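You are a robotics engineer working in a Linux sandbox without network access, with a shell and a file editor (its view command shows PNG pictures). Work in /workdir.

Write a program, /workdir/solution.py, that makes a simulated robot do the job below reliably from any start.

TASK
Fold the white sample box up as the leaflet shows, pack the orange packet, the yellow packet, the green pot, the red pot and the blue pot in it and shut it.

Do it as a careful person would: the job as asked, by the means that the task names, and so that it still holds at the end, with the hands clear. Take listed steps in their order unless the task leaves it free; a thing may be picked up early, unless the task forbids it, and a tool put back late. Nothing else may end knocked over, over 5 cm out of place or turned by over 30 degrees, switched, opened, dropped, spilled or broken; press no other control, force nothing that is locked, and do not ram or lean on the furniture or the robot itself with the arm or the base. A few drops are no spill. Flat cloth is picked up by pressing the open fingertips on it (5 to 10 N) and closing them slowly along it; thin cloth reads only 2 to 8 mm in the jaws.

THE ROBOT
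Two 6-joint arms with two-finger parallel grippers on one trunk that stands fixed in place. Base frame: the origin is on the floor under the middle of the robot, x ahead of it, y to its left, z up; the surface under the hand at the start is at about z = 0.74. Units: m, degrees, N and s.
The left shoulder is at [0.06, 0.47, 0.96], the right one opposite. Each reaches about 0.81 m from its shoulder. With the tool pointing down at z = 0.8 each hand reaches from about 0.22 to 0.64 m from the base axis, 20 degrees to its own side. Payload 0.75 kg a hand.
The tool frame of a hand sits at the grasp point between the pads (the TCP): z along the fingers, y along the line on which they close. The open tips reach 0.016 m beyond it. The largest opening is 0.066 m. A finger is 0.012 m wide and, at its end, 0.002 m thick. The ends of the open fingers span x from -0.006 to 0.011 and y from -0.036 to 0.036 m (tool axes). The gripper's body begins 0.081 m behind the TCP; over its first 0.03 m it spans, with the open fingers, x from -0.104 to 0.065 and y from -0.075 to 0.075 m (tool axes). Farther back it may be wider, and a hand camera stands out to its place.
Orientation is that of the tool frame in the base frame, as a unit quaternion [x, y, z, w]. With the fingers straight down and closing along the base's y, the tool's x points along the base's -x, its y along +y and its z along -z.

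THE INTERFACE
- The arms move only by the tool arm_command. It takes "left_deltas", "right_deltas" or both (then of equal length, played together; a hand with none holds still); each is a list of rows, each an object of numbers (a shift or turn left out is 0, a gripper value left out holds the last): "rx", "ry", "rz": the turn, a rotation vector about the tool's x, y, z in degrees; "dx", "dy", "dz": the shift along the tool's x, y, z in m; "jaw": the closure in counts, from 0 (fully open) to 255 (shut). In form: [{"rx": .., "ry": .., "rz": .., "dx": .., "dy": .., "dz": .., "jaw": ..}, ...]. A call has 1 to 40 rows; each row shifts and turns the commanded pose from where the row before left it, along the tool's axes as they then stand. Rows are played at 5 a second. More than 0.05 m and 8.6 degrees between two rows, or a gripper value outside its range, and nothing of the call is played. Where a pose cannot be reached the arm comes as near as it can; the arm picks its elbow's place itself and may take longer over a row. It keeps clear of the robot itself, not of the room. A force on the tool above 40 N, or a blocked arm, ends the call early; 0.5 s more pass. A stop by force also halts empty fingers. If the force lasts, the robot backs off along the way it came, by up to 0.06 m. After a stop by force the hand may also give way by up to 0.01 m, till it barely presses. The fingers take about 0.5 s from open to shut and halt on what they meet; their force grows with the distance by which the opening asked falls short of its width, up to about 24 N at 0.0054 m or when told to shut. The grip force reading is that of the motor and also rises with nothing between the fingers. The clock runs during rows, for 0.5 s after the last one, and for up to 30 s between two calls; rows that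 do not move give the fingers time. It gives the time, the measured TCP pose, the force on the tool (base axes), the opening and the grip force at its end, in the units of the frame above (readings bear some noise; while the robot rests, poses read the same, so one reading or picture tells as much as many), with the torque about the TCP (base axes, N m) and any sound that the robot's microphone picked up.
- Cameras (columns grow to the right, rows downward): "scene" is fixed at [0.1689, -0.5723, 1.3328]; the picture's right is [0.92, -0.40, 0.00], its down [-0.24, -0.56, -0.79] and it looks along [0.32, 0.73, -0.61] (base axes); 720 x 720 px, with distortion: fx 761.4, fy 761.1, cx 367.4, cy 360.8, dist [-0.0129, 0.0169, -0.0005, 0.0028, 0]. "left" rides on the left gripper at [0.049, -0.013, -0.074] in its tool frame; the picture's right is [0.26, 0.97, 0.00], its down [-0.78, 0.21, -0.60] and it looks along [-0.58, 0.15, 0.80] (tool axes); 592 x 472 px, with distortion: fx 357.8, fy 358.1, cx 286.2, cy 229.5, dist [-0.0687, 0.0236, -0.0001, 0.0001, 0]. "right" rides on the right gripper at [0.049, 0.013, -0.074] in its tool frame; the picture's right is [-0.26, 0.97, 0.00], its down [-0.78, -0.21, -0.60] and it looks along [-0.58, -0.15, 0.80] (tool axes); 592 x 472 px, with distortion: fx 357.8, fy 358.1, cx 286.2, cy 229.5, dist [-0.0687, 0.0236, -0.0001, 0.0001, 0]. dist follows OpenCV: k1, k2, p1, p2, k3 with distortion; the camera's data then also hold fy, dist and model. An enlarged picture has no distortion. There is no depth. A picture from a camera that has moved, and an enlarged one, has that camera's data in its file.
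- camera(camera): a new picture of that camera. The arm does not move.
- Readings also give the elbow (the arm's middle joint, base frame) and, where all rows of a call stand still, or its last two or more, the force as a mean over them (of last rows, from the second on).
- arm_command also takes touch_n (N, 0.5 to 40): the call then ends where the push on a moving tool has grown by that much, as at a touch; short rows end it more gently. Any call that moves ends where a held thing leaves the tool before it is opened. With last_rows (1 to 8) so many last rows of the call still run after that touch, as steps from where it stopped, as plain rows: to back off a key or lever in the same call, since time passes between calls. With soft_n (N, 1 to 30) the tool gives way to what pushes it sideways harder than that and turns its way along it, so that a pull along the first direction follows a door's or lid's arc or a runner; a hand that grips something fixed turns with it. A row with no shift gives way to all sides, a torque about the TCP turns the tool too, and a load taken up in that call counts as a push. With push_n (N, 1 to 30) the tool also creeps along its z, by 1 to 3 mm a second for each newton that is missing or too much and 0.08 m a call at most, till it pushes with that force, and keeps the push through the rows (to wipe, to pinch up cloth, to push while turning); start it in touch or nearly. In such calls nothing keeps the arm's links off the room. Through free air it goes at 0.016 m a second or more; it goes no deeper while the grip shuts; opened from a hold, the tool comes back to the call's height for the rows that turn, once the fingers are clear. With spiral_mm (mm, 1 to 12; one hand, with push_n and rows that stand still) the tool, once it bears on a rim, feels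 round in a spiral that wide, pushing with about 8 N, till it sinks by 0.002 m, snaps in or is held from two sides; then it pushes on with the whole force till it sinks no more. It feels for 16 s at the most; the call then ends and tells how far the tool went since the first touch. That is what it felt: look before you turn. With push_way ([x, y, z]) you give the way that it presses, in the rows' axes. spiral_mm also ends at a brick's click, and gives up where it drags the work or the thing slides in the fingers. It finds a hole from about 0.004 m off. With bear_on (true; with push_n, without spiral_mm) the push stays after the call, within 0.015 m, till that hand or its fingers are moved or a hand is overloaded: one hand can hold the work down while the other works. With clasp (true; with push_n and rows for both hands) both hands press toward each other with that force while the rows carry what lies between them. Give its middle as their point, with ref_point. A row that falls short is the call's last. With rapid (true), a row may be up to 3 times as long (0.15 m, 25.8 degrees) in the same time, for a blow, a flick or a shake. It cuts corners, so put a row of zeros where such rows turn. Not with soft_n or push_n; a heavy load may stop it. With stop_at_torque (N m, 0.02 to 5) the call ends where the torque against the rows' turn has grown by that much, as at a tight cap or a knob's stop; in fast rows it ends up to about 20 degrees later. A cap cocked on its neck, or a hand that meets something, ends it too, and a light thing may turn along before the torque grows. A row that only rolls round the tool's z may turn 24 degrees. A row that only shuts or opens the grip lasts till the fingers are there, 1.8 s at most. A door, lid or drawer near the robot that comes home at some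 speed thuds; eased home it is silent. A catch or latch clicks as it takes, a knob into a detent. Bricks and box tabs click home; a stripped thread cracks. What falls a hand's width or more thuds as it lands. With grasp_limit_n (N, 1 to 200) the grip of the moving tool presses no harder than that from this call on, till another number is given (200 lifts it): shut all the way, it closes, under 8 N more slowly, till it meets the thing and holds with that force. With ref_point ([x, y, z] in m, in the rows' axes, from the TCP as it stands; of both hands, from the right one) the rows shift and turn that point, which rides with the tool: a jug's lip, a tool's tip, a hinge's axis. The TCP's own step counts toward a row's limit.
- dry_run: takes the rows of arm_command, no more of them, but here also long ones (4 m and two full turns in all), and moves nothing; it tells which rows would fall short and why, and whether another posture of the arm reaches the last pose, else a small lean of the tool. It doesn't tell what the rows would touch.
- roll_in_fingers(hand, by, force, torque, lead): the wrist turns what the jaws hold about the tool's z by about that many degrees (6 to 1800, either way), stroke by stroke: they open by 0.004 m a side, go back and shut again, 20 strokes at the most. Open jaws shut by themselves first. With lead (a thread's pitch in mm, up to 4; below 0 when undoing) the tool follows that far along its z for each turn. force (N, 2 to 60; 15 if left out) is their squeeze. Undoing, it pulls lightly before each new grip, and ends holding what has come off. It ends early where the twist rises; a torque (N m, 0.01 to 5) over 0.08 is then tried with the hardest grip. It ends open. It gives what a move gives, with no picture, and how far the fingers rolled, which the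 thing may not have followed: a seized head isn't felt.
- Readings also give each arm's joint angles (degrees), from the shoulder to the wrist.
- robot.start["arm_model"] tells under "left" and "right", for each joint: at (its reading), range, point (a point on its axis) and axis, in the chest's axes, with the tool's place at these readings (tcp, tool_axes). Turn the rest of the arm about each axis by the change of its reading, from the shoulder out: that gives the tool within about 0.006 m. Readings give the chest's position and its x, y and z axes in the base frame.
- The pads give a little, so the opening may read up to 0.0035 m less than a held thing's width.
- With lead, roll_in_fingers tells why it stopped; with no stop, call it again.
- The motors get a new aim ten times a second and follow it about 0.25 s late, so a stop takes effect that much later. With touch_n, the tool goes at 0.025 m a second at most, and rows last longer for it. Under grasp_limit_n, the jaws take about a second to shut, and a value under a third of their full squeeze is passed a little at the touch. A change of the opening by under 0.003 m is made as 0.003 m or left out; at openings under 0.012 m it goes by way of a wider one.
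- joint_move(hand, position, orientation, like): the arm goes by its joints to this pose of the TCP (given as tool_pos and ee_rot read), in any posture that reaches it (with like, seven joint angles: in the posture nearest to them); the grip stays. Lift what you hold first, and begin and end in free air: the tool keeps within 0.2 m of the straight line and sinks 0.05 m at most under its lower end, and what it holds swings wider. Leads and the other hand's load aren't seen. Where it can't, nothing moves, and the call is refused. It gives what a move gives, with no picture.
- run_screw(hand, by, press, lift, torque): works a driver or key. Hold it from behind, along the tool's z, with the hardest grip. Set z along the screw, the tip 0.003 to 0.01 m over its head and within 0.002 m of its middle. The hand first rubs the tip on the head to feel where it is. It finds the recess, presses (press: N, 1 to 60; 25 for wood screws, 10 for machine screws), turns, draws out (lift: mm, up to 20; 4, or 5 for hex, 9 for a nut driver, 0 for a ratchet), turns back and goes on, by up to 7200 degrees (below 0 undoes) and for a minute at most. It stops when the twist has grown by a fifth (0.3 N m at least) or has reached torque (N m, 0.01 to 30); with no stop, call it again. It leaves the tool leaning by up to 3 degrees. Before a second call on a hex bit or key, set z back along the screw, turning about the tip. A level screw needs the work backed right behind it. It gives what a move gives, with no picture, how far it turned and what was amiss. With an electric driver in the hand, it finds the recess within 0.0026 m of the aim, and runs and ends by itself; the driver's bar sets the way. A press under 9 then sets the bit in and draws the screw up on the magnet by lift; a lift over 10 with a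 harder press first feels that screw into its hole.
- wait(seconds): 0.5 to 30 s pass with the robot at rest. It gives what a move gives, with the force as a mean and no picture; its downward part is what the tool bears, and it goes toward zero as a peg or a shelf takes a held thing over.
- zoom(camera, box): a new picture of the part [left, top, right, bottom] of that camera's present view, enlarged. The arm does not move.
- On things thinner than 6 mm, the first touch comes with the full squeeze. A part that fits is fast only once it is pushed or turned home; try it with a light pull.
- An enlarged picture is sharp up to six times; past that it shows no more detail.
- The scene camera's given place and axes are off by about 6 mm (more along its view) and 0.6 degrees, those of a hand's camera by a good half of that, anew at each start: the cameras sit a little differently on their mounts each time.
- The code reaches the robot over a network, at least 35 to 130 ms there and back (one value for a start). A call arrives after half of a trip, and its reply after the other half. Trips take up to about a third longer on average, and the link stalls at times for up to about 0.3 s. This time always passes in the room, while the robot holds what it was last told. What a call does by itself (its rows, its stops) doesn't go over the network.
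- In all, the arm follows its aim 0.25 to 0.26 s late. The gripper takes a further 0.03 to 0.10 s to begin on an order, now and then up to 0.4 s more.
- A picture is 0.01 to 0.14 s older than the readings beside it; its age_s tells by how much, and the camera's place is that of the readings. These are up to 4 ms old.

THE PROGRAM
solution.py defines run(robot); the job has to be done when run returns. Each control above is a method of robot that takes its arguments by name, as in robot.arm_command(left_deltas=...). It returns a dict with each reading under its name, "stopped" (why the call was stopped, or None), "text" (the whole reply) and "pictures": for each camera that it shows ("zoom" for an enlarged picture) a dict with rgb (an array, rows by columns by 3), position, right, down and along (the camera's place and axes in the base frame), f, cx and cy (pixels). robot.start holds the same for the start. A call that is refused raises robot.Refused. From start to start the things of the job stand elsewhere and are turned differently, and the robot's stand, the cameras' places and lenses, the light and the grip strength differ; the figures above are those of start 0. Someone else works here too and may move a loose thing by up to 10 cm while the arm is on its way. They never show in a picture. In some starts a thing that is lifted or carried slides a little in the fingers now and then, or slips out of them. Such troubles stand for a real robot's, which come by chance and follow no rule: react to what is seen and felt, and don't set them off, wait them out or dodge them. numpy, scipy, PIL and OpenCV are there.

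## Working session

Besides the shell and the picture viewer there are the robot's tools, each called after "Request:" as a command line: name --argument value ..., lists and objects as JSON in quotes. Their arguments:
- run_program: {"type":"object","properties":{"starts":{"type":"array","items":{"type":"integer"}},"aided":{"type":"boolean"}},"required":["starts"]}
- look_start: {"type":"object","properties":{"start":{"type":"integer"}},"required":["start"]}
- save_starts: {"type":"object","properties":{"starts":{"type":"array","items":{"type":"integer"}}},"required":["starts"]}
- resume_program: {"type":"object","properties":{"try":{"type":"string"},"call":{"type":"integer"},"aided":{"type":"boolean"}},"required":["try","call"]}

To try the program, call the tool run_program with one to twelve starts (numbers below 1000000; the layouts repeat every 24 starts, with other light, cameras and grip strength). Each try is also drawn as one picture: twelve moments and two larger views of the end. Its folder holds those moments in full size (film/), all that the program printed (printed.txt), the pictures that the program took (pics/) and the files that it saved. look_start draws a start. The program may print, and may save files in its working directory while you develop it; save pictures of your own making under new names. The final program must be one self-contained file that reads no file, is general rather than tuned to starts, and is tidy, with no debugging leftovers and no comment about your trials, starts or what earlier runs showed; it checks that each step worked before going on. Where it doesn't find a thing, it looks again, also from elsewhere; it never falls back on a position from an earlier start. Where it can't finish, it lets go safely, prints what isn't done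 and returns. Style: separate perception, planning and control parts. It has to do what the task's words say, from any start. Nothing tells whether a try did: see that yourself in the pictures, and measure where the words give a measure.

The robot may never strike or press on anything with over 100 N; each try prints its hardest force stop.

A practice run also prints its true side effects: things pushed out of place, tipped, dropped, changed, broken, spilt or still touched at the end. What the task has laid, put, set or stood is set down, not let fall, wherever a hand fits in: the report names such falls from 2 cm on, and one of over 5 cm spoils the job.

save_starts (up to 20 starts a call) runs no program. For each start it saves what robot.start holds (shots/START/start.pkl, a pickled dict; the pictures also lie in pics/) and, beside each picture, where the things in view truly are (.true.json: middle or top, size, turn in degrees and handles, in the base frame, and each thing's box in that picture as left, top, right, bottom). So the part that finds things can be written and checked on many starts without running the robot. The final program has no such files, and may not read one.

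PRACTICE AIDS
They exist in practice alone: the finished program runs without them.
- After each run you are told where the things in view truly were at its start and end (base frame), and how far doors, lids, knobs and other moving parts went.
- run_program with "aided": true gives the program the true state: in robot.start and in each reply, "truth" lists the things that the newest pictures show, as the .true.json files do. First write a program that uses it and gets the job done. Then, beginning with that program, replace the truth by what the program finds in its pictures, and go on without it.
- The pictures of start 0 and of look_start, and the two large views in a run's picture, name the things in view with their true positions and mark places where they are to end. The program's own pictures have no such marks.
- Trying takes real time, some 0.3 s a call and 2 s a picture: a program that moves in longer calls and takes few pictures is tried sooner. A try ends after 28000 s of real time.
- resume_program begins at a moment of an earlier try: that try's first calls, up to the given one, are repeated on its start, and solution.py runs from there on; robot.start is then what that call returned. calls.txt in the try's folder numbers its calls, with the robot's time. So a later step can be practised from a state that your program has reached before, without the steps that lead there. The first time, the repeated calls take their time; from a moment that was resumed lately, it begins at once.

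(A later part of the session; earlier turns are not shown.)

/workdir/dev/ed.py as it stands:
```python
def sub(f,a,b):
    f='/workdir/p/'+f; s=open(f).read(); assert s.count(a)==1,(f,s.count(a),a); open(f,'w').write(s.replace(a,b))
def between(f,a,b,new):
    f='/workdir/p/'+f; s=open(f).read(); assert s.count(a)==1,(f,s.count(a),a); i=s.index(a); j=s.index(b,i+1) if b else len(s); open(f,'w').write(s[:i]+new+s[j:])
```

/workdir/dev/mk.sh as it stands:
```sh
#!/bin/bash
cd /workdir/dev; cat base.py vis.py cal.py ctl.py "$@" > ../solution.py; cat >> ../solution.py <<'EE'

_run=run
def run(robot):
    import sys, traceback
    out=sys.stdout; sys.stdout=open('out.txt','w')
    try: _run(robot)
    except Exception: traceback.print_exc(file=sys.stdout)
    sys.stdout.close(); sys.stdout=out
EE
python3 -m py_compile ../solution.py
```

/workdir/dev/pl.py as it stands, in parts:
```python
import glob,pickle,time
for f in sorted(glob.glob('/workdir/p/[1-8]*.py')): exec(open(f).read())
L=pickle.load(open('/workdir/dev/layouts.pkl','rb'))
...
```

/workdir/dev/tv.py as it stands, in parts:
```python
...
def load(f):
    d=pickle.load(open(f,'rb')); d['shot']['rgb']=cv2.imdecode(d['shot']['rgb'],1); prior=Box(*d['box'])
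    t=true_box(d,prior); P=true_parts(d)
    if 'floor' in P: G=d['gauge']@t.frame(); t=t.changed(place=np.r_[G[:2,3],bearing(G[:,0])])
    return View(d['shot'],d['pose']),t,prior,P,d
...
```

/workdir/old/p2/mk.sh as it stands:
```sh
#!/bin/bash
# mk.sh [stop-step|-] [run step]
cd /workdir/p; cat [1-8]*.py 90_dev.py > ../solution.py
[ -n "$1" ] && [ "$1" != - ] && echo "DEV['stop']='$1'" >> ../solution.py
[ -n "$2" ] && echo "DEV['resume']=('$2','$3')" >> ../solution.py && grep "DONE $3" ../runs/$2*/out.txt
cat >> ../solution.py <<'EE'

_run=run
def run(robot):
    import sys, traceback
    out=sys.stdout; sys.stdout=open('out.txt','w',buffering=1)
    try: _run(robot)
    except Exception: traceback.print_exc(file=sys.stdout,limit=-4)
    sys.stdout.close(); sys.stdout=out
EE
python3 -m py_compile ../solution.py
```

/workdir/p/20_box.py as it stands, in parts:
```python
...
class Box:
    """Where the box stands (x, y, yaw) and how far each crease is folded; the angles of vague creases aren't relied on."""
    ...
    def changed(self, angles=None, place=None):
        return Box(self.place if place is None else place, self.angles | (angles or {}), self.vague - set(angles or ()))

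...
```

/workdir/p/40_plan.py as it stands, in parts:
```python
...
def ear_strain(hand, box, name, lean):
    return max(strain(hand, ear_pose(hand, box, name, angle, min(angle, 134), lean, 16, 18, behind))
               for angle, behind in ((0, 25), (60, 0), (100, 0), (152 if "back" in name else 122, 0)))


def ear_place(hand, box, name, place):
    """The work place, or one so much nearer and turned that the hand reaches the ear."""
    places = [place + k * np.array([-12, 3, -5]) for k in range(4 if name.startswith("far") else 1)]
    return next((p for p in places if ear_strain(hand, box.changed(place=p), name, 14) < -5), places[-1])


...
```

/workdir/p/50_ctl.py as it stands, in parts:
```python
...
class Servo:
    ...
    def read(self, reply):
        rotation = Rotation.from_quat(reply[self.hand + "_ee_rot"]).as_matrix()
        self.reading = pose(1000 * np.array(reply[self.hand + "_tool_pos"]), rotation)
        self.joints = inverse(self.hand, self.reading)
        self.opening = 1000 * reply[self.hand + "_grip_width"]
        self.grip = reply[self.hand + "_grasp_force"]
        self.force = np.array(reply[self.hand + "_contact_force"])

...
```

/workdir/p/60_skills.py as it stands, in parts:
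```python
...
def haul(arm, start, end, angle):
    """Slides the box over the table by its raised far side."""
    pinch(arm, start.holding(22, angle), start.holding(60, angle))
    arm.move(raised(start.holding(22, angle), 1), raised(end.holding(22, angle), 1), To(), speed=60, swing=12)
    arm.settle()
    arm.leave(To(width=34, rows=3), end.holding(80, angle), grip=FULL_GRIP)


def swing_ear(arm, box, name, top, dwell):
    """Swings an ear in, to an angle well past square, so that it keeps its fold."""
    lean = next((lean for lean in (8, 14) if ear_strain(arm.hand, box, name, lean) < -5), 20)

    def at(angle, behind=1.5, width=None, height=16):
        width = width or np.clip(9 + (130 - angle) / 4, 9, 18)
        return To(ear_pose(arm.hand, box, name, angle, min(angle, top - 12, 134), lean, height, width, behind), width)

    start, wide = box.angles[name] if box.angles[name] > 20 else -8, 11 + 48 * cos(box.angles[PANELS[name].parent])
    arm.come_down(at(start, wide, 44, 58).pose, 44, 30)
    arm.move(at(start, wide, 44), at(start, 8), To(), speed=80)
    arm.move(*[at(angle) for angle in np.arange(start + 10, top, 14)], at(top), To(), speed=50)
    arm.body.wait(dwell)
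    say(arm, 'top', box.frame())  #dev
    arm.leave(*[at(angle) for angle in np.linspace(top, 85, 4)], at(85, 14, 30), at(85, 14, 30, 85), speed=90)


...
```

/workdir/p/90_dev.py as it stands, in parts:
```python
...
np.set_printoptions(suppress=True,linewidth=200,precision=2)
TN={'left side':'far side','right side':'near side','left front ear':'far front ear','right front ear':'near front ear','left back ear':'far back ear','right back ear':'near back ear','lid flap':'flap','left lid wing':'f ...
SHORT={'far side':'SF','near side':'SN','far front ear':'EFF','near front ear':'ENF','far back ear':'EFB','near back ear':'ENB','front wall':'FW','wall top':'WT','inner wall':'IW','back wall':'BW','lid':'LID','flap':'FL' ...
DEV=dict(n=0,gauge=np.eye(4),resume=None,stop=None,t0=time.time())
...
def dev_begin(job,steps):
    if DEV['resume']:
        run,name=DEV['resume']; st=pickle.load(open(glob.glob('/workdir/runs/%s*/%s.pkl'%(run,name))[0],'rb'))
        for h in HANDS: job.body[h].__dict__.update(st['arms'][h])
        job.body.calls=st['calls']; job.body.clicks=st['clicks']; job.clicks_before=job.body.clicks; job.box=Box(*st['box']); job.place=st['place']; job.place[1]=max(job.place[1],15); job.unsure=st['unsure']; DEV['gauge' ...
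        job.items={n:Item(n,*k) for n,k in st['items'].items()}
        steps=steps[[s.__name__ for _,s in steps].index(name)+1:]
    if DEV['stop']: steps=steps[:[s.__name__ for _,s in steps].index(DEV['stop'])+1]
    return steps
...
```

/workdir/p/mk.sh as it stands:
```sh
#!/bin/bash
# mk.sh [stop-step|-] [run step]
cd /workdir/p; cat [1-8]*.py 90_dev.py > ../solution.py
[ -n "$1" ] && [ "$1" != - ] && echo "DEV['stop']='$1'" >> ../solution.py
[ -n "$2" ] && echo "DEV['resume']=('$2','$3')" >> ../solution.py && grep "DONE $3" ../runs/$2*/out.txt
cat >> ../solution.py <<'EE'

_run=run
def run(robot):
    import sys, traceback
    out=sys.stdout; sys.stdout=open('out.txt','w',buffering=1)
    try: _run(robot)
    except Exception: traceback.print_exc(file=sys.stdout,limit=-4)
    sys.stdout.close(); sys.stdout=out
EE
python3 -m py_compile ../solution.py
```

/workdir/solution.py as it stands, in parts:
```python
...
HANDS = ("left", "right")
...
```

```bash
cd /workdir/p; cat 30_see.py 35_see2.py; cat ../dev/lg.py
```

```text
# =====================================================================================
# Perception
# =====================================================================================

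def camera_pose(shot):
    """The pose that a picture gives for its camera: x right, y down, z along the view."""
    u, _, vt = np.linalg.svd(np.column_stack([shot["right"], shot["down"], shot["along"]]))
    return pose(1000 * np.array(shot["position"]), u @ vt)


def sample(image, pixels):
    flat = np.clip(pixels, -10, 2000).reshape(-1, 2).astype(np.float32)
    rows = np.pad(flat, ((0, -len(flat) % 1000 or 1000), (0, 0))).reshape(-1, 1000, 2)
    return cv2.remap(image, rows, None, cv2.INTER_LINEAR).ravel()[:len(flat)].reshape(pixels.shape[:-1])


def disc(radius):
    return cv2.getStructuringElement(cv2.MORPH_ELLIPSE, (2 * int(radius) + 1,) * 2)


class View:
    """A picture with its camera's pose, balanced so that lit card is white."""

    def __init__(self, shot, where):
        self.shot, self.pose = shot, where
        self.lens = np.array([[shot["f"], 0, shot["cx"]], [0, shot.get("fy", shot["f"]), shot["cy"]], [0, 0, 1.0]])
        self.distortion = np.array(shot.get("dist", np.zeros(5)), float)
        rgb = cv2.GaussianBlur(shot["rgb"].astype(np.float32), (0, 0), 0.7)
        pale = rgb[rgb.min(2) > 0.7 * rgb.max(2)]
        pale = pale if len(pale) else rgb.reshape(-1, 3)
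        self.rgb = rgb / np.median(pale[pale.sum(1) >= np.percentile(pale.sum(1), 75)], axis=0)
        low, high = self.rgb.min(2), self.rgb.max(2) + 1e-3
        self.card = (low - 0.55 * high) / 0.45
        self.white = np.clip((low / high - 0.62) / 0.2, 0, 1)
        robot = cv2.morphologyEx(((high < 0.36) & (low > 0.68 * high) | (high < 0.2)).astype(np.uint8), cv2.MORPH_OPEN, disc(3))
        self.clear = 1 - cv2.dilate(robot, disc(4)).astype(np.float32)

    def project(self, points, where=None):
        local = apply(inv(self.pose if where is None else where), points)
        x, y = (local[..., k] / np.maximum(local[..., 2], 1.0) for k in (0, 1))
        k1, k2, p1, p2, k3 = self.distortion
        r2 = np.minimum(x * x + y * y, 2)
        radial = 1 + r2 * (k1 + r2 * (k2 + r2 * k3))
        x, y = x * radial + 2 * p1 * x * y + p2 * (r2 + 2 * x * x), y * radial + p1 * (r2 + 2 * y * y) + 2 * p2 * x * y
        return np.stack([x, y], -1) * self.lens.diagonal()[:2] + self.lens[:2, 2]

    def ground(self, pixels, height):
        """The points at this height that the pixels show."""
        flat = cv2.undistortPoints(np.array(pixels, float).reshape(-1, 1, 2), self.lens, self.distortion)[:, 0]
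        rays = np.c_[flat, np.ones(len(flat))] @ self.pose[:3, :3].T
        return self.pose[:3, 3] + rays * (height - self.pose[2, 3]) / np.minimum(rays[:, 2:], -1e-3)


# ------------------------------------------------------------------------ finding the box

def make_rims():
    """Rim points of all panels, their normals, their panels' numbers, and which lie on a cut edge."""
    rims = [panel.rim() for panel in PANELS.values()]
    points, normals = np.concatenate(rims).transpose(1, 0, 2)
    cut = np.all([panel.distance(points + normals) > 0 for panel in PANELS.values()], axis=0)
    return points, normals, np.repeat(np.arange(len(rims)), [len(rim) for rim in rims]), cut


RIM_POINTS, RIM_NORMALS, RIM_PANEL, RIM_CUT = make_rims()


class Edges:
    """Points where, seen from the eye, white card should border on the table or on a brown cut."""

    def __init__(self, box, eye):
        sight = np.array([apply(inv(box.frame(name)), eye) for name in PANELS])[RIM_PANEL] - RIM_POINTS - CARD / 2 * Z
        sight /= np.linalg.norm(sight, axis=1, keepdims=True)
        face = np.outer(np.sign(sight[:, 2]), Z)
        cut = RIM_CUT * (sight * RIM_NORMALS).sum(1)
        along = np.cross(Z, RIM_NORMALS)
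        sideways = np.cross(sight, along)
        sideways *= np.sign((sideways * (RIM_NORMALS - face * (cut > 0)[:, None])).sum(1, keepdims=True))
        sideways /= np.linalg.norm(sideways, axis=1, keepdims=True) + 1e-9
        near = [RIM_POINTS + CARD / 2 * (Z + face) + 0.5 * RIM_NORMALS * ~RIM_CUT[:, None], sideways, along]
        behind = [RIM_POINTS + CARD / 2 * (Z - face), -sideways, along]
        band = cut > 0.35
        self.local = np.concatenate([near, np.array(behind)[:, band]], axis=1)
        self.panel = np.r_[RIM_PANEL, RIM_PANEL[band]]
        points, sideways, _ = self.on(box)
        own = np.arange(len(PANELS))[:, None] == self.panel
        inside, *outside = (box.depths(eye, points + shift * sideways) for shift in (-1.5, 2, 4.5))
        white = np.isfinite(inside).any(0) & (np.where(own, np.inf, inside).min(0) > 0.995)
        outside = np.where(own, np.inf, outside).min((0, 1))
        on_table = np.isinf(outside) & (np.arange(len(points)) < len(band))
        known = np.array([box.vague.isdisjoint(lineage(name)) for name in PANELS])[self.panel]
        keep = known & white & (on_table | np.r_[band, band[band]] & (outside > 0.995))
        self.local, self.panel, self.on_table = self.local[:, keep], self.panel[keep], on_table[keep]

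    def on(self, box):
        """The points, the ways out of the white and the ways along the edges, in the base frame."""
        frames = np.array([box.frame(name) for name in PANELS])[self.panel]
        points, sideways, along = np.einsum("nij,knj->kni", frames[:, :3, :3], self.local)
        return points + frames[:, :3, 3], sideways, along

    def shown(self, view, box, where=None):
        """The pixels of the points, and the picture's directions across the edges, out of the white."""
        points, sideways, along = self.on(box)
        pixels = view.project(points, where)
        ways = (view.project(points + along, where) - pixels)[:, ::-1] * [1, -1]
        ways *= np.sign(((view.project(points + sideways, where) - pixels) * ways).sum(1, keepdims=True))
        return pixels, ways / (np.linalg.norm(ways, axis=1, keepdims=True) + 1e-9)


def nearest_edges(view, pixels, ways, reach):
    """Where the white really ends, within reach of each pixel: which are found, which could be, and the offsets."""
    steps = np.arange(-reach - 2, reach + 2.01, 0.5)
    lines = pixels[:, None] + steps[:, None] * ways[:, None]
    level = sum(sample(view.card, lines + k * ways[:, None, ::-1] * [1, -1]) for k in (-1.5, 0, 1.5)) / 3
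    clear = sample(view.clear, lines) > 0.99
    drop, usable = level[:, :-4] - level[:, 4:], clear[:, :-4] & clear[:, 4:] & (level[:, :-4] > 0.2)
    peak = np.zeros_like(usable)
    peak[:, 1:-1] = (drop[:, 1:-1] >= np.maximum(drop[:, 2:], drop[:, :-2])) & usable[:, 2:] & usable[:, :-2]
    merit = peak * np.minimum(drop / (np.abs(level[:, :-4]) + 0.15), 0.5) * (1 - 0.5 * np.abs(steps[2:-2]) / (reach + 1))
    k, i = np.clip(merit.argmax(1), 1, merit.shape[1] - 2), np.arange(len(pixels))
    fine = 0.25 * (drop[i, k + 1] - drop[i, k - 1]) / (2 * drop[i, k] - drop[i, k + 1] - drop[i, k - 1] + 1e-6)
    return merit[i, k] > 0.12, clear[:, len(steps) // 2], steps[2:-2][k] + np.clip(fine, -0.5, 0.5)


def best_place(views, box, reach, swing, step):
    """The box shifted by up to reach and turned by up to swing to where its outline suits the views best."""
    shifts = np.arange(-reach, reach + 0.1, step)
    shifts = np.array([(x, y, 0) for x in shifts for y in shifts if np.hypot(x, y) <= reach + step / 2])
    yaws = np.linspace(-swing, swing, 2 * round(2 * swing / step) + 1)
    scores = np.zeros((len(yaws), len(shifts)))
    for view in views:
        edges = Edges(box, view.pose[:3, 3])
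        some = np.flatnonzero(edges.on_table)[::3]
        slack = max(2, round(0.7 * step * view.lens[0, 0] / np.linalg.norm(view.pose[:3, 3] - box.frame()[:3, 3])))
        shrunk = cv2.erode(view.white, disc(slack))
        for k, yaw in enumerate(yaws):
            turned = box.changed(place=box.place + [0, 0, yaw])
            ways = edges.shown(view, turned)[1][some]
            pixels = view.project(edges.on(turned)[0][some] + shifts[:, None])
            inside, outside = pixels - (slack + 1) * ways, pixels + slack * ways
            contrast = np.maximum(sample(view.white, inside) - sample(shrunk, outside), 0)
            scores[k] += ((contrast - 0.45) * sample(view.clear, inside) * sample(view.clear, outside)).sum(1)
    k, n = np.unravel_index((scores - 3 * (shifts**2).sum(1) / reach**2).argmax(), scores.shape)
    return box.changed(place=box.place + shifts[n] + [0, 0, yaws[k]])


def evidence(views, box, reach=2.5):
    """How strongly the edges in the views speak for this state of the box."""
    total = 0.0
    for view in views:
        edges = Edges(box, view.pose[:3, 3])
        pixels, ways = edges.shown(view, box)
        found, visible, offsets = nearest_edges(view, pixels, ways, reach)
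        goes_on = np.min([sample(view.white, pixels + (offsets + k)[:, None] * ways) for k in (3, 7)], axis=0) * edges.on_table
        merit = np.where(edges.on_table, 1 - 1.3 * goes_on, 0.6) - 0.5 * (offsets / reach)**2
        total += np.where(found, merit, -np.where(edges.on_table, 1.0, 0.5))[visible].sum()
    return total


def best_angles(views, box, spans):
    """The box with these creases at the angles, within their spans, that suit the views best; and those left in doubt."""
    chains, doubtful = {}, set()
    for name in spans:
        chains.setdefault(next((c for c in CHAINS if name in c), name), []).append(name)
    for names in chains.values():
        step = 2.5 * len(names)
        options = np.array(list(itertools.product(*(np.arange(spans[name][0], spans[name][1] + 0.1, step) for name in names))))
        scores = np.array([evidence(views, box.changed(dict(zip(names, angles))), step) for angles in options])
        best = options[scores.argmax()]
        if np.abs(np.cumsum(options - best, axis=1))[scores > scores.max() - 10].max() > 8 + step:
            doubtful.update(names)
        box = box.changed(dict(zip(names, best)))
    return box, doubtful


class Fit:
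    """The box and the cameras' poses, moved onto the edges in the views as far as the doubt in each allows."""

    def __init__(self, views, box, place_doubt, camera_doubt, angle_doubts, reaches):
        doubts = np.r_[np.tile(np.repeat(camera_doubt, 3), len(views)), place_doubt, list(angle_doubts.values())]

        def state(x):
            cameras, place, changes = np.split(x * doubts, [6 * len(views), 6 * len(views) + 3])
            angles = {name: box.angles[name] + change for name, change in zip(angle_doubts, changes)}
            return box.changed(angles, box.place + place), [v.pose @ twist(c) for v, c in zip(views, cameras.reshape(-1, 6))]

        def misses(x):
            moved, poses = state(x)
            projected = np.concatenate([v.project(e.on(moved)[0], where) for v, e, where in zip(views, edges, poses)])
            return ((projected - pixels) * ways).sum(1) - offsets

        x = np.zeros(len(doubts))
        for reach in reaches:
            moved, poses = state(x)
            edges = [Edges(moved, where[:3, 3]) for where in poses]
            shown = [e.shown(v, moved, where) for v, e, where in zip(views, edges, poses)]
            pixels, ways = map(np.concatenate, zip(*shown))
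            found, visible, offsets = map(np.concatenate, zip(*(nearest_edges(v, *s, reach) for v, s in zip(views, shown))))
            miss = -offsets
            J = np.column_stack([(misses(x + 1e-3 * e) - miss) / 1e-3 for e in np.eye(len(x))])
            for _ in range(4):
                weights = found / (1 + (miss / max(0.6, reach / 4))**2) / 3
                information = J.T @ (weights[:, None] * J) + np.eye(len(x))
                step = -np.linalg.solve(information, J.T @ (weights * miss) + x)
                x, miss = x + step, miss + J @ step
        self.box, self.poses = state(x)
        self.covariance = np.linalg.inv(information) * np.outer(doubts, doubts)
        self.spread = dict(zip(angle_doubts, np.sqrt(self.covariance.diagonal()[6 * len(views) + 3:])))
        self.panel, self.visible = np.concatenate([e.panel for e in edges]), visible
        self.good = found & (np.abs(miss) < 1.5)
        self.on_table = np.concatenate([e.on_table for e in edges])
        self.debug = pixels

    def share(self, among):
        return (self.good & among).sum() / max(1, (self.visible & among).sum())

    def shows_box(self):
        return self.good.sum() >= 60 and self.share(self.on_table) > 0.55

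    def shows(self, crease):
        """Whether the angle of that crease rests on enough edges."""
        among = np.isin(self.panel, [k for k, name in enumerate(PANELS) if crease in lineage(name)])
        return (self.good & among).sum() >= 12 and self.share(among) > 0.5 and self.spread[crease] < 3.5


def track(views, box, spans, reach=24, swing=6, step=4):
    """Follows the box into new views from the hands; spans tells which creases may have changed, and how far.

    Gives the fit and the creases among those that the views leave in doubt.
    """
    box = best_place(views, Box(box.place, box.angles, spans), reach, swing, step)
    box = Fit(views, box, (6, 6, 2), (0.7, 0.15), {}, (2 * step, 6, 3)).box
    box, doubtful = best_angles(views, box, spans)
    doubts = {name: 1.5 for name in CREASES if abs(box.angles[name]) > 4 or PANELS[name].parent in spans} | dict.fromkeys(spans, 5)
    fit = Fit(views, box, (4, 4, 1.5), (0.7, 0.15), doubts, (5, 3, 2))
    return fit, doubtful | {name for name in spans if not fit.shows(name)}

# ---------------------------------------------------------------------- finding the goods

FAN = np.array([(cos(a), sin(a)) for a in range(0, 360, 15)])


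def coloured_patches(view, name):
    """The pixels of each patch in the item's colour, taken at several degrees of vividness."""
    hue, vividness, light = cv2.split(cv2.cvtColor(view.rgb, cv2.COLOR_RGB2HSV))
    low, high = HUES[name]
    for least in (0.3, 0.42, 0.53, 0.6):
        mask = (((hue - low) % 360 < high - low) & (vividness > least) & (light > 0.2)).astype(np.uint8)
        for contour in cv2.findContours(cv2.morphologyEx(mask, cv2.MORPH_CLOSE, disc(1)), cv2.RETR_EXTERNAL, cv2.CHAIN_APPROX_NONE)[0]:
            if len(contour) > 50:
                yield contour[:, 0].astype(float)


def fit_item(view, name, patch, box):
    """The item whose coloured part covers this patch best, and the mismatch in mm."""
    middle = view.ground([patch.mean(0)], TABLE + ITEM_HEIGHT - 5)[0]
    base = box.surface(middle)
    scale = np.linalg.norm(middle - view.pose[:3, 3]) / view.lens[0, 0]
    extents = (patch @ FAN.T).max(0) + 0.5
    if not 35 < (extents + np.roll(extents, len(FAN) // 2)).max() * scale < 100:
        return None, np.inf

    def misses(x):
        return ((view.project(Item(name, [x[0], x[1], base], x[2]).coloured_corners()) @ FAN.T).max(0) - extents) * scale

    yaws = [0] if name.endswith("pot") else range(0, 180, 15)
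    x = min(([*middle[:2], yaw] for yaw in yaws), key=lambda x: misses(x).std())
    best = least_squares(misses, x, max_nfev=12)
    return Item(name, [*best.x[:2], base], best.x[2]), np.sqrt(np.mean(best.fun**2))


def find_item(view, name, box):
    """The item, if the view shows it whole within the arms' reach."""
    fits = [fit_item(view, name, patch, box) for patch in coloured_patches(view, name)]
    fits = [(item, miss) for item, miss in fits if miss < 1.8 and min(np.linalg.norm(item.point - s) for s in SHOULDER.values()) < 820]
    return min(fits, key=lambda fit: fit[1])[0] if fits else None


# ------------------------------------------------------------------- calibrating the arms

ERROR_DOUBTS = np.r_[0.5, 0.5, 0.5, 2, 2, 2, [3] * 3, [0.35] * 3, [3] * 3]


def true_pose(hand, joints, errors):
    """Where the tool truly is. The errors are joint offsets, a twist of the camera's mount and a shift of the shoulder."""
    return pose(errors[12:]) @ forward(hand, joints + errors[:6])


def true_camera(hand, joints, mount, errors):
    return true_pose(hand, joints, errors) @ mount @ twist(errors[6:12])


class Sighting:
    """The pose of a hand's camera relative to the box, beside what the robot read at that moment."""

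    def __init__(self, hand, joints, mount, view, box):
        self.hand, self.joints, self.mount = hand, joints, mount
        self.fit = Fit([view], box, [0.01] * 3, (50, 10), {}, (24, 16, 10, 6, 3, 2))
        self.relative = inv(self.fit.box.frame()) @ self.fit.poses[0]
        self.weights = np.linalg.inv(np.linalg.cholesky(self.fit.covariance[:6, :6] / 10 + np.diag([0.3] * 3 + [0.06] * 3)**2))

    def misses(self, place, errors):
        return self.weights @ twist_of(inv(on_table(place) @ self.relative) @ true_camera(self.hand, self.joints, self.mount, errors))


def calibrate(sightings, place):
    """The errors of both arms and the box's place that explain the sightings, and how badly they still fit."""

    def state(x):
        return dict(zip(HANDS, x[3:].reshape(2, -1) * ERROR_DOUBTS)), place + x[:3] * [100, 100, 20]

    def misses(x):
        errors, moved = state(x)
        return np.concatenate([x] + [s.misses(moved, errors[s.hand]) for s in sightings])

    best = least_squares(misses, np.zeros(3 + 2 * len(ERROR_DOUBTS)))
    return *state(best.x), np.sqrt(np.mean(best.fun**2))


import sys,re,glob
# lg.py RUN from to [filter]: compact log
run,a,b=sys.argv[1:4]; pat=sys.argv[4] if len(sys.argv)>4 else '.'
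L=open(glob.glob('/workdir/runs/%s*/out.txt'%run)[0]).read().split('\n')
i=next((k for k,l in enumerate(L) if re.search(a,l)),0); j=next((k for k,l in enumerate(L) if k>i and re.search(b,l)),len(L))
prev={}
for l in L[i:j+1]:
    if not re.search(pat,l): continue
    if l.startswith('  . '):
        def f(m):
            k,v=m.group(1),int(m.group(2)); o=prev.get(k)
            if o is not None and abs(o-v)<3: return ''
            prev[k]=v; return m.group(0)
        l=re.sub(r' ([A-Z]+)=(-?\d+)',f,l)
    l=re.sub(r'(\d)\.(?!\d)',r'\1',l); l=re.sub(r'\s+',' ',l).replace('[ ','[').replace(' ]',']').replace('-0 ','0 ').replace('-0]','0]')
    print(l[:int(sys.argv[5]) if len(sys.argv)>5 else 150])
```

```bash
cd /workdir/p; cat > /tmp/e.py <<'EOF'
exec(open('/workdir/dev/ed.py').read())
sub('60_skills.py','''    lean = next((lean for lean in (8, 14) if ear_strain(arm.hand, box, name, lean) < -5), 20)
''','''    lean = min(range(4, 21, 2), key=lambda lean: max(ear_strain(arm.hand, box, name, lean), -8) + 0.1 * abs(lean - 8))
''')
EOF
python3 /tmp/e.py; ./mk.sh - 072_start21 fold_near_side; cat > /tmp/t.py <<'EOF'
import glob
src=''.join(open(f).read() for f in sorted(glob.glob('/workdir/p/[1-8]*.py')))
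exec(src)
for Yp in (15,50,90):
  for name,hand in (("near back ear","right"),("far back ear","right"),("far front ear","left"),("near front ear","left")):
    b=Box((380,Yp,0),{'far side':85,'near side':85})
    p=ear_place(hand,b,name,np.array([380.,Yp,0]))
    b=b.changed(place=p)
    print(Yp,name,p,[int(ear_strain(hand,b,name,l)) for l in range(0,21,2)])
EOF
python3 /tmp/t.py
```

```text
== DONE fold_near_side call 337 t 0 real 391
15 near back ear [380.  15.   0.] [-15, -12, -8, -4, 0, 5, 11, 18, 26, 35, 37]
15 far back ear [380.  15.   0.] [37, 26, 19, 13, 8, 2, -2, -7, -12, -17, -22]
15 far front ear [380.  15.   0.] [-15, -21, -26, -32, -37, -42, -47, -49, -51, -53, -55]
15 near front ear [380.  15.   0.] [-37, -33, -28, -23, -17, -11, -3, 4, 14, 25, 38]
50 near back ear [380.  50.   0.] [-20, -17, -14, -11, -7, -3, 1, 6, 13, 20, 29]
50 far back ear [356.  56. -10.] [37, 23, 16, 9, 3, -3, -9, -15, -22, -28, -34]
50 far front ear [380.  50.   0.] [-40, -46, -50, -52, -55, -57, -60, -61, -63, -64, -65]
50 near front ear [380.  50.   0.] [-30, -25, -19, -13, -7, 0, 9, 19, 31, 39, 23]
90 near back ear [380.  90.   0.] [-5, -12, -19, -18, -15, -12, -8, -4, 0, 6, 13]
90 far back ear [344.  99. -15.] [48, 41, 37, 37, 20, 13, 6, 0, -7, -13, -20]
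90 far front ear [380.  90.   0.] [-59, -62, -64, -66, -67, -69, -70, -71, -72, -72, -73]
90 near front ear [380.  90.   0.] [-20, -15, -8, -1, 7, 16, 27, 39, 30, 14, 32]
```

```bash
cd /workdir/p; cat > /tmp/e.py <<'EOF'
exec(open('/workdir/dev/ed.py').read())
sub('90_dev.py','''    if DEV['resume']:
        run,name=DEV['resume']; st=pickle.load(open(glob.glob('/workdir/runs/%s*/%s.pkl'%(run,name))[0],'rb'))
''','''    if job.body.robot.start.get('t',0)>1 or 'arm_model' not in job.body.robot.start or DEV['resume']:
        c=[]
        for f in sorted(glob.glob('/workdir/runs/*/*.pkl')):
            name=os.path.basename(f)[:-4]
            if name in [s.__name__ for _,s in steps] and f>'/workdir/runs/071':
                st=pickle.load(open(f,'rb')); c.append((round(sum(np.abs(st['arms'][h]['reading']-job.body[h].reading).sum() for h in HANDS),1),-len(c),f,name,st))
        d,_,f,name,st=min(c); print('resume',f,d)
''')
EOF
python3 /tmp/e.py; cat > mk.sh <<'EOF'
#!/bin/bash
# mk.sh [stop-step|-] [r]
cd /workdir/p; cat [1-8]*.py 90_dev.py > ../solution.py
[ -n "$1" ] && [ "$1" != - ] && echo "DEV['stop']='$1'" >> ../solution.py
[ -n "$2" ] && echo "DEV['resume']=True" >> ../solution.py
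cat >> ../solution.py <<'EE'

_run=run
def run(robot):
    import sys, traceback
    out=sys.stdout; sys.stdout=open('out.txt','w',buffering=1)
    try: _run(robot)
    except Exception: traceback.print_exc(file=sys.stdout,limit=-4)
    sys.stdout.close(); sys.stdout=out
EE
python3 -m py_compile ../solution.py
EOF
sed -i "s/    if job.body.robot.start.get('t',0)>1 or 'arm_model' not in job.body.robot.start or DEV\['resume'\]:/    if DEV['resume']:/" 90_dev.py; ./mk.sh - r; grep DONE ../runs/072*/out.txt
```

```text
../runs/072_start11/out.txt:== DONE survey call 36 t 58 real 41
../runs/072_start11/out.txt:== DONE fold_far_side call 105 t 0 real 147
../runs/072_start11/out.txt:== DONE make_room call 117 t 0 real 161
../runs/072_start11/out.txt:== DONE fold_near_side call 194 t 0 real 264
../runs/072_start21/out.txt:== DONE survey call 36 t 57 real 39
../runs/072_start21/out.txt:== DONE fold_far_side call 107 t 0 real 150
../runs/072_start21/out.txt:== DONE make_room call 285 t 0 real 303
../runs/072_start21/out.txt:== DONE fold_near_side call 337 t 0 real 391
../runs/072_start21/out.txt:== DONE fold_back_ears call 395 t 658 real 550
../runs/072_start21/out.txt:== DONE fold_front_ears call 438 t 739 real 639
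../runs/072_start6/out.txt:== DONE survey call 36 t 57 real 39
../runs/072_start6/out.txt:== DONE fold_far_side call 122 t 0 real 149
../runs/072_start6/out.txt:== DONE make_room call 140 t 0 real 165
../runs/072_start6/out.txt:== DONE fold_near_side call 214 t 0 real 271
../runs/072_start6/out.txt:== DONE fold_back_ears call 292 t 525 real 411
../runs/072_start6/out.txt:== DONE fold_front_ears call 333 t 609 real 499
```

Request:
resume_program --try "072_start6" --call 214 --aided true

```text
start 6: the program ran to its end; ended at 941 s after 299 calls; force stops 1, the hardest at 41 N; side effects: none; picture: runs/073_start6/film.png
truly, at the start (base frame, m): white sample box middle [0.389, 0.011, 0.741], turned -177.0 degrees; orange packet middle [0.598, -0.048, 0.75], turned -99.0 degrees; white sample box inside top [0.389, 0.01, 0.743], turned -177.0 degrees; yellow packet middle [0.607, -0.196, 0.75], turned -97.0 degrees; green pot middle [0.554, 0.194, 0.75], turned -89.0 degrees; red pot middle [0.6, 0.108, 0.75], turned -102.0 degrees; blue pot middle [0.596, 0.031, 0.75], turned -80.0 degrees; white sample box wall top middle [0.382, 0.144, 0.741], turned to -0.0 degrees (shut 90.0, open 0.0); white sample box inner wall middle [0.38, 0.171, 0.741], turned to 0.0 degrees (shut 90.0, open 0.0); white sample box front wall middle [0.383, 0.117, 0.741], turned to -0.0 degrees (shut 90.0, open 0.0); white sample box right front ear middle [0.258, 0.112, 0.741], turned to -0.0 degrees (shut 90.0, open 0.0); white sample box back wall middle [0.395, -0.094, 0.741], turned to -0.0 degrees (shut 90.0, open 0.0); white sample box right back ear middle [0.27, -0.101, 0.741], turned to 0.0 degrees (shut 90.0, open 0.0); white sample box lid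 middle [0.401, -0.195, 0.741], turned to 0.0 degrees (shut 90.0, open 0.0); white sample box right lid wing middle [0.286, -0.204, 0.741], turned to 0.0 degrees (shut 90.0, open 0.0); white sample box right side middle [0.264, 0.004, 0.741], turned to 0.0 degrees (shut 90.0, open 0.0)
truly, at the end (base frame, m): white sample box middle [0.382, -0.008, 0.742], turned -178.0 degrees; orange packet middle [0.598, -0.048, 0.75], turned -99.0 degrees; white sample box inside top [0.382, -0.01, 0.743], turned -178.0 degrees; yellow packet middle [0.607, -0.196, 0.75], turned -97.0 degrees; green pot middle [0.554, 0.194, 0.75], turned -89.0 degrees; red pot middle [0.6, 0.108, 0.75], turned -102.0 degrees; blue pot middle [0.596, 0.031, 0.75], turned -80.0 degrees; white sample box inner wall middle [0.379, 0.092, 0.789], turned to 58.3 degrees (shut 90.0, open 0.0); white sample box wall top middle [0.379, 0.112, 0.773], turned to 53.2 degrees (shut 90.0, open 0.0); white sample box right front ear middle [0.302, 0.076, 0.77], turned to 73.0 degrees (shut 90.0, open 0.0); white sample box front wall middle [0.379, 0.093, 0.756], turned to 36.2 degrees (shut 90.0, open 0.0); white sample box left front ear middle [0.458, 0.081, 0.77], turned to 73.0 degrees (shut 90.0, open 0.0); white sample box right side middle [0.277, -0.011, 0.765], turned to 80.1 degrees (shut 90.0, open 0.0); upright grey clip middle [0.425, -0.41, 0.753], turned -90.0 degrees; upright grey clip middle [0.425, -0.446, 0.753], turned -90.0 degrees; white sample box lid flap middle [0.392, -0.31, 0.742], turned to 0.1 degrees (shut 90.0, open 0.0)
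truly, parts that move: white sample box wall top turns from 90 (shut) to 0 (open) degrees: -0 at the start, -0 to 101.5 on the way, 53.2 at the end; white sample box inner wall turns from 90 (shut) to 0 (open) degrees: 0 at the start, -1.2 to 110.2 on the way, 58.3 at the end; white sample box front wall turns from 90 (shut) to 0 (open) degrees: -0 at the start, -0.1 to 90.5 on the way, 36.2 at the end; white sample box right front ear turns from 90 (shut) to 0 (open) degrees: -0 at the start, -9.8 to 124.4 on the way, 73 at the end; white sample box back wall turns from 90 (shut) to 0 (open) degrees: -0 at the start, -1.4 to 0.2 on the way, -0 at the end; white sample box right back ear turns from 90 (shut) to 0 (open) degrees: 0 at the start, -9.8 to 150 on the way, 89.5 at the end; white sample box lid turns from 90 (shut) to 0 (open) degrees: 0 at the start, -0.1 to 0.1 on the way, -0.1 at the end; white sample box right lid wing turns from 90 (shut) to 0 (open) degrees: 0 at the start, 0 to 0.2 on the way, 0.2 at the end
```

```bash
cd /workdir; python3 dev/lg.py 073_start6 'resume' 'zzz' . 170
```

```text
resume /workdir/runs/072_start6/fold_near_side.pkl 0.4
haul right -50.0 24 [396.17 9.04 -1.71] [380 15 0]
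LOOK 001 r c217 144 0.90 [396 10 -2] err [0.3 0.6 -0.2] EFF=0(-10) EFB=0(-10)
LOOK 002 r c230 147 0.92 [380 15 0] err [0.3 1.3 -0.3] *SF=79(79) EFF=0(-10) EFB=0(-10)
LOOK 003 r c232 180 0.82 [380 14 0] err [-0.3 -0.1 -0.1] EFB=0(-10)
 . pin l tip [-0.7 110.7 5] miss [1 -1 -2] F [-2 2 25] w65.7 g0 EFF=-10 SN=83 SF=79 @376,11,2,0
 . top r tip [-80 -35.2 18.1] miss [-4 1 -1] F [-1 -1 1] w9.0 g1 ENB=150 SN=79 @376,11,2,0
LOOK 004 r c250 172 0.79 [380 13 0] err [0.4 -0.6 -0.2] EFF=0(-10) *ENB=90(90)
LOOK 005 r c255 208 0.82 [380 13 0] err [0 -0.3 -0.1] EFB=0(-10)
 . pin l tip [0.3 109.8 5] miss [0 0 -2] F [-2 3 29] w65.7 g0 ENB=90 @376,10,2,0
 . top r tip [80.7 -29.2 23.5] miss [3 -5 -6] F [-2 0 -1] w8.7 g2 EFB=142 @383,12,2,2
LOOK 006 r c273 237 0.87 [387 14 2] err [0.4 -0.4 -0.2] EFF=0(-10) *EFB=84(-)
 . top r tip [82.6 -29 23.5] miss [4 -4 -6] F [-6 -3 -1] w10.2 g9 EFB=148 FW=2 SF=84 @387,13,4,3 tilt2
LOOK 007 r c286 240 0.87 [389 13 2] err [0.7 -0.3 -0.1] EFF=0(-10) *EFB=88(89)
== DONE fold_back_ears call 288 t 570 real 622
LOOK 008 l c291 253 0.90 [388 14 2] err [-0.3 0.1 -0.2] EFF=0(-10)
 . pin r tip [2 -134.9 7] miss [-2 0 -4] F [2 2 27] w66.0 g0 EFB=89 SF=76 @384,12,2,2
 . top l tip [61.8 47.6 16.2] miss [-1 0 3] F [-1 3 1] w11.4 g0 EFF=123 @384,12,2,2
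LOOK 009 l c309 276 0.96 [389 15 2] err [0.4 0.3 -0.2] *EFF=70(-)
LOOK 010 l c314 325 0.96 [388 14 2] err [0 0.2 -0.1] 
 . pin r tip [-0.3 -134.7 7.1] miss [0 0 -4] F [-1 -1 33] w66.0 g0 @384,12,2,2
 . top l tip [-58.9 46.9 18.6] miss [-2 0 0] F [-2 3 2] w11.1 g0 ENF=124 SN=84 @384,12,2,2
LOOK 011 l c330 293 0.96 [389 15 2] err [0.2 0.2 -0.1] *ENF=70(-)
== DONE fold_front_ears call 332 t 656 real 732
LOOK 012 l c335 157 0.85 [387 14 2] err [-0.8 -0.2 -0.2] 
 . A o0.5 l tip [-12.3 -3.8 7.3] miss [-2 3 -1] F [5 5 4] w66.0 g1 EFF=70 ENF=71 SN=81 @383,11,2,2
 . B o0.2 l tip [-10.4 -1.7 4] miss [-1 2 -1] F [-6 -6 25] w64.2 g0 @383,11,2,2
 . nip-2 o0.2 l tip [-7.1 -1.1 2.8] miss [-2 1 0] F [-1 -2 26] w62.1 g3 @383,12,2,2
 . nip-1 o1.5 l tip [-6.9 -1 3.2] miss [0 1 0] F [-3 -2 26] w60.3 g10 @383,12,2,2
 . nip0 o2.7 l tip [-7 -1 2.8] miss [0 1 1] F [0 0 30] w60.0 g13 IW=2 WT=2 @383,12,2,2
 . roll14 o16.8 l tip [-7 -1 3.2] miss [0 1 0] F [2 0 23] w59.1 g10 IW=10 WT=11 @383,12,2,2
 . roll24 o25.9 l tip [-6.9 -0.5 3.4] miss [0 0 0] F [2 2 26] w58.2 g7 IW=14 WT=18 @383,12,2,2
LOOK 013 l c356 158 0.97 [387 14 2] err [-0.7 -0.5 -0.2] *WT=3(4)
 . pinch o1.8 l tip [-6.3 1 2.8] miss [-1 -1 0] F [3 2 24] w59.7 g7 WT=4 @383,12,2,2
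 . roll46 o42.9 l tip [-6.3 1.1 3.6] miss [-1 -1 0] F [3 3 21] w54.9 g6 WT=44 @383,12,2,2
LOOK 014 l c373 165 0.98 [388 14 2] err [-0.5 -0.5 -0.3] *WT=20(21)
 . pin r tip [0.1 -44.3 5.8] miss [0 -1 -3] F [6 8 27] w0.0 g26 @384,12,1,2
 . pinch l tip [68.8 0.3 35.6] miss [-1 0 2] F [-3 -4 0] w2.1 g20 IW=5 WT=31 FW=13 @384,11,1,2
 . bend l tip [22.3 0.2 48.6] miss [1 0 -1] F [7 6 4] w2.1 g20 IW=11 WT=92 FW=28 SF=72 @384,10,1,2
LOOK 015 l c395 141 0.81 [389 14 1] err [0.6 0.8 -0.8] *FW=27(34) *WT=62(-) SN=79(75)
 . push l tip [-4 -2.5 72.2] miss [-1 2 0] F [4 3 2] w51.0 g0 WT=72 IW=3 FW=61 EFF=78 ENF=79 @383,10,1,2
 . press l tip [-13.7 -2.6 52] miss [-2 2 1] F [1 1 17] w52.8 g6 WT=101 IW=9 EFF=94 ENF=90 SF=89 @383,10,1,2
 . press l tip [-11.6 -2.4 52.7] miss [-4 2 2] F [0 -4 2] w51.6 g1 FW=57 EFF=90 @383,10,1,1
 . -25,55 l tip [-20.5 -3.1 53.1] miss [-5 3 2] F [5 3 5] w45.0 g1 FW=64 EFF=95 ENF=93 @383,10,1,1
 . -32,55 l tip [-27.9 -4.5 53.6] miss [-4 4 2] F [8 -1 0] w48.3 g4 WT=95 FW=72 @383,9,1,1
 . -32,50 l tip [-33 0.7 50] miss [1 0 0] F [5 -2 -3] w42.9 g5 WT=83 FW=90 IW=12 @384,9,1,1
 . -32,42 l tip [-33.5 1 44.5] miss [2 -1 -3] F [3 -1 0] w38.4 g5 WT=92 EFF=90 ENF=90 @384,9,1,1
 . -31,32 l tip [-32.4 0.3 37] miss [2 0 -5] F [6 3 6] w33.6 g3 WT=98 IW=21 @384,8,1,1
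 . -31,21 l tip [-35.6 -0.4 29.9] miss [4 0 -9] F [8 3 9] w34.8 g5 IW=30 @384,8,1,1
 . squeeze l tip [-8.2 5.1 5.7] miss [1 -5 4] F [-9 -4 2] w8.1 g33 IW=110 WT=70 @384,10,1,1
LOOK 016 l c428 87 0.60 [390 13 2] err [1 0.3 0.6] *FW=88(90) WT=89(70) IW=89(108)
 . down l tip [42.1 70.1 42.7] miss [5 2 8] F [5 -8 17] w0.0 g23 SN=89 @384,10,1,1
 . down l tip [42.1 70.2 42.6] miss [5 1 8] F [2 -6 26] w0.0 g24 @384,10,1,1
 . down l tip [-55.1 72 44.3] miss [2 0 7] F [2 -7 20] w0.0 g23 IW=107 @384,10,1,1
 . down l tip [-55.5 71.7 43.4] miss [3 0 8] F [6 -13 25] w0.0 g23 @384,10,1,1
LOOK 017 l c448 81 0.55 [390 14 2] err [1.5 1.2 0] ?FW=90(90) WT=89(70) IW=89(107)
LOOK 018 l c450 150 0.69 [390 19 2] err [1.7 5.9 -0.2] *FW=96(90) WT=89(70) IW=89(107)
 . down l tip [47.6 77.8 49.3] miss [-1 -2 2] F [3 -2 29] w0.0 g26 @384,10,1,1
 . down l tip [47.7 77.8 49.2] miss [-1 -2 2] F [4 -4 34] w0.0 g26 @384,10,1,1
 . down l tip [-52.7 75.7 50.9] miss [0 0 0] F [3 -3 28] w0.0 g26 @384,10,1,1
 . down l tip [-52.7 75.7 50.8] miss [0 0 0] F [3 -3 33] w0.0 g25 @384,10,1,1
LOOK 019 l c468 74 0.62 [390 19 2] err [1.4 6 -0.2] *FW=96(90) WT=89(70) IW=89(106)
 . down l tip [47.1 74.5 51.9] miss [0 -1 -1] F [-2 1 22] w0.0 g23 @384,10,1,1
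 TEXT 474 ['stopped in row 2 (left hand): the force on the tool passed its limit at 41 N (the readings are from after the stop); the commanded pose is now the measured on
SETBACK 474 stopped in row 2 (left hand): the force on the tool passed its limit at 41 N (the readings are from after the stop); the commanded pose is now the measured on
LOOK 020 l c481 85 0.65 [393 44 1] err [2.8 33.5 -0.3] *FW=96(53) WT=89(54) IW=89(59) SF=90(85) EFF=89(84) ENF=90(84)
 . down l tip [33.9 88.1 19.3] miss [12 -14 32] F [2 -1 1] w0.0 g25 WT=53 EFF=73 IW=59 FW=35 ENF=73 SF=80 SN=80 @383,-6,2,2
 . down l tip [27.5 93.5 4.2] miss [18 -19 47] F [0 0 1] w0.0 g26 @382,-8,2,2
 . down l tip [-60.6 87.3 27.7] miss [7 -13 23] F [0 0 1] w0.0 g26 @382,-8,2,2
 . down l tip [-65.7 94.9 18.1] miss [12 -20 33] F [0 0 1] w0.0 g26 @382,-8,2,2
LOOK 021 l c499 32 0.37 LOST [409 7 22] err [21.7 12.2 20.2] ?FW=97(36) WT=89(53) IW=89(58) SF=90(80) EFF=89(73) SN=89(80) ENF=90(73)
LOOK 022 l c501 44 0.42 LOST [390 40 5] err [3 45 3.2] ?FW=97(36) WT=89(53) IW=89(58) SF=89(80) EFF=89(73) SN=88(80) ENF=90(73)
LOOK 023 l c503 94 0.41 LOST [380 -3 3] err [-6.9 1.8 0.8] ?FW=87(36) WT=89(53) IW=89(58) EFF=89(73) SN=87(80) ENF=90(73)
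SETBACK 503 the box is not clearly seen
LOOK 024 l c509 39 0.29 LOST [423 0 30] err [35.5 5 27.7] ?FW=98(36) WT=89(53) IW=89(58) SF=90(80) EFF=89(73) SN=89(80) ENF=90(73)
LOOK 025 l c511 43 0.41 LOST [390 40 5] err [3.1 45.5 3.3] ?FW=97(36) WT=89(53) IW=89(58) SF=89(80) EFF=89(73) SN=88(80) ENF=90(73)
LOOK 026 l c513 94 0.42 LOST [380 -3 3] err [-7.1 1.8 0.8] ?FW=87(36) WT=89(53) IW=89(58) EFF=89(73) SN=86(80) ENF=90(73)
SETBACK 513 the box is not clearly seen
Traceback (most recent call last):
 File "solution.py", line 1821, in attempt
 step()
 ~~~~^^
 File "solution.py", line 1691, in lock_front
 self.look("left", (-140, 70, 0), (-20, 100, 20))
 ~~~~~~~~~^^^^^^^^^^^^^^^^^^^^^^^^^^^^^^^^^^^^^^^
 File "solution.py", line 1559, in look
 raise Setback("the box is not clearly seen")
<run_path>.Setback: the box is not clearly seen
During handling of the above exception, another exception occurred:
Traceback (most recent call last):
 File "solution.py", line 1918, in run
 try: _run(robot)
 ~~~~^^^^^^^
 File "solution.py", line 1836, in run
 trouble = job.attempt(step)
 File "solution.py", line 1826, in attempt
 dev_setback() #dev
 ~~~~~~~~~~~^^
 File "solution.py", line 1893, in dev_setback
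 if DEV['setbacks']>DEV.get('most',2): raise RuntimeError('enough')
 ^^^^^^^^^^^^^^^^^^^^^^^^^^^^
RuntimeError: enough
```

```bash
cd /workdir; grep -l -i "click" runs/*/out.txt runs/*/printed.txt 2>/dev/null | head -30; ls runs/073_start6 | head -80
```

```text
runs/050_start6/out.txt
runs/058_start6/out.txt
calls.txt
film
film.png
fold_back_ears.pkl
fold_front_ears.pkl
out.txt
pics
printed.txt
s001_look.jpg
s002_look.jpg
s003_look.jpg
s004_look.jpg
s005_look.jpg
s006_look.jpg
s007_look.jpg
s008_look.jpg
s009_look.jpg
s010_look.jpg
s011_look.jpg
s012_look.jpg
s013_look.jpg
s014_look.jpg
s015_look.jpg
s016_look.jpg
s017_look.jpg
s018_look.jpg
s019_look.jpg
s020_look.jpg
s021_look.jpg
s022_look.jpg
s023_look.jpg
s024_look.jpg
s025_look.jpg
s026_look.jpg
solution.py
v001_look.pkl
v002_look.pkl
v003_look.pkl
v004_look.pkl
v005_look.pkl
v006_look.pkl
v007_look.pkl
v008_look.pkl
v009_look.pkl
v010_look.pkl
v011_look.pkl
v012_look.pkl
v013_look.pkl
v014_look.pkl
v015_look.pkl
v016_look.pkl
v017_look.pkl
v018_look.pkl
v019_look.pkl
v020_look.pkl
v021_look.pkl
v022_look.pkl
v023_look.pkl
v024_look.pkl
v025_look.pkl
v026_look.pkl
```

```bash
cd /workdir; python3 dev/tv.py show 073_start6:016,073_start6:018 0.9; ls; cat dev/tv.py | head -40
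```

```text
__pycache__
a.jpg
a.png
b.png
dev
m0.jpg
m1.jpg
m2.jpg
m3.jpg
old
p
pics
runs
shots
solution.py
start0
x
import sys,glob,pickle,time
for f in sorted(glob.glob('/workdir/p/[1-9]*.py')): exec(open(f).read())
def load(f):
    d=pickle.load(open(f,'rb')); d['shot']['rgb']=cv2.imdecode(d['shot']['rgb'],1); prior=Box(*d['box'])
    t=true_box(d,prior); P=true_parts(d)
    if 'floor' in P: G=d['gauge']@t.frame(); t=t.changed(place=np.r_[G[:2,3],bearing(G[:,0])])
    return View(d['shot'],d['pose']),t,prior,P,d
def draw(view,box,k=1.3,where=None):
    im=cv2.resize(view.shot['rgb'][:,:,::-1],None,fx=k,fy=k); e=Edges(box,view.pose[:3,3]); px,ways=e.shown(view,box,where); f,vis,off=nearest_edges(view,px,ways,2.5)
    for p,g,o,t in zip(px,f,vis,e.on_table):
        if o: cv2.circle(im,np.int32(p*k+k/2),1,(0,200,0) if g else (0,0,255) if t else (255,0,0),-1)
    return im
def files(pats): return sorted(sum((glob.glob('/workdir/runs/%s*/v%s*.pkl'%tuple((p+':').split(':')[:2])) for p in pats.split(',')),[]))
def sheet(ims,n=3):
    ims=ims+[ims[0]*0]*(-len(ims)%min(n,len(ims))); cv2.imwrite('/workdir/a.jpg',np.vstack([np.hstack(ims[i:i+n]) for i in range(0,len(ims),n)]))
if __name__=='__main__':
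    if sys.argv[1]=='show':
        fs=files(sys.argv[2]); k=float(sys.argv[3]) if len(sys.argv)>3 else 0.9
        sheet([draw(*load(f)[:2],k) for f in fs],int(1600/592/k))
    else:
        bad=n=un=0
        for f in files(sys.argv[1]):
            if 'look' not in f: continue
            view,tb,prior,P,d=load(f)
            if d['nviews']>1: continue
            un_=d['unsure']; t=time.time(); F,dbt=track([view],prior,un_); err=F.box.place-tb.place
            wrong=[k for k in un_ if k in P and abs(F.box.angles[k]-tb.angles[k])>4]; sure=F.shows_box() and not dbt; n+=1; un+=not sure
            isbad=bool(wrong) or ('floor' in P and np.abs(err).max()>2.5); bad+=isbad and sure
            if isbad or not sure or len(sys.argv)>2: print(f[14:-9],'BAD' if isbad and sure else '','' if F.shows_box() else 'LOST','%.1fs'%(time.time()-t),F.good.sum(),'%.2f'%F.share(F.on_table),err.round(1),' '.join('%s%s=%.0f(%.0f)s%.1f'%('*?'[k in dbt],SHORT[k],F.box.angles[k],tb.angles[k],F.spread[k]) for k in un_))
        print(n,'views',un,'unsure',bad,'bad')
```

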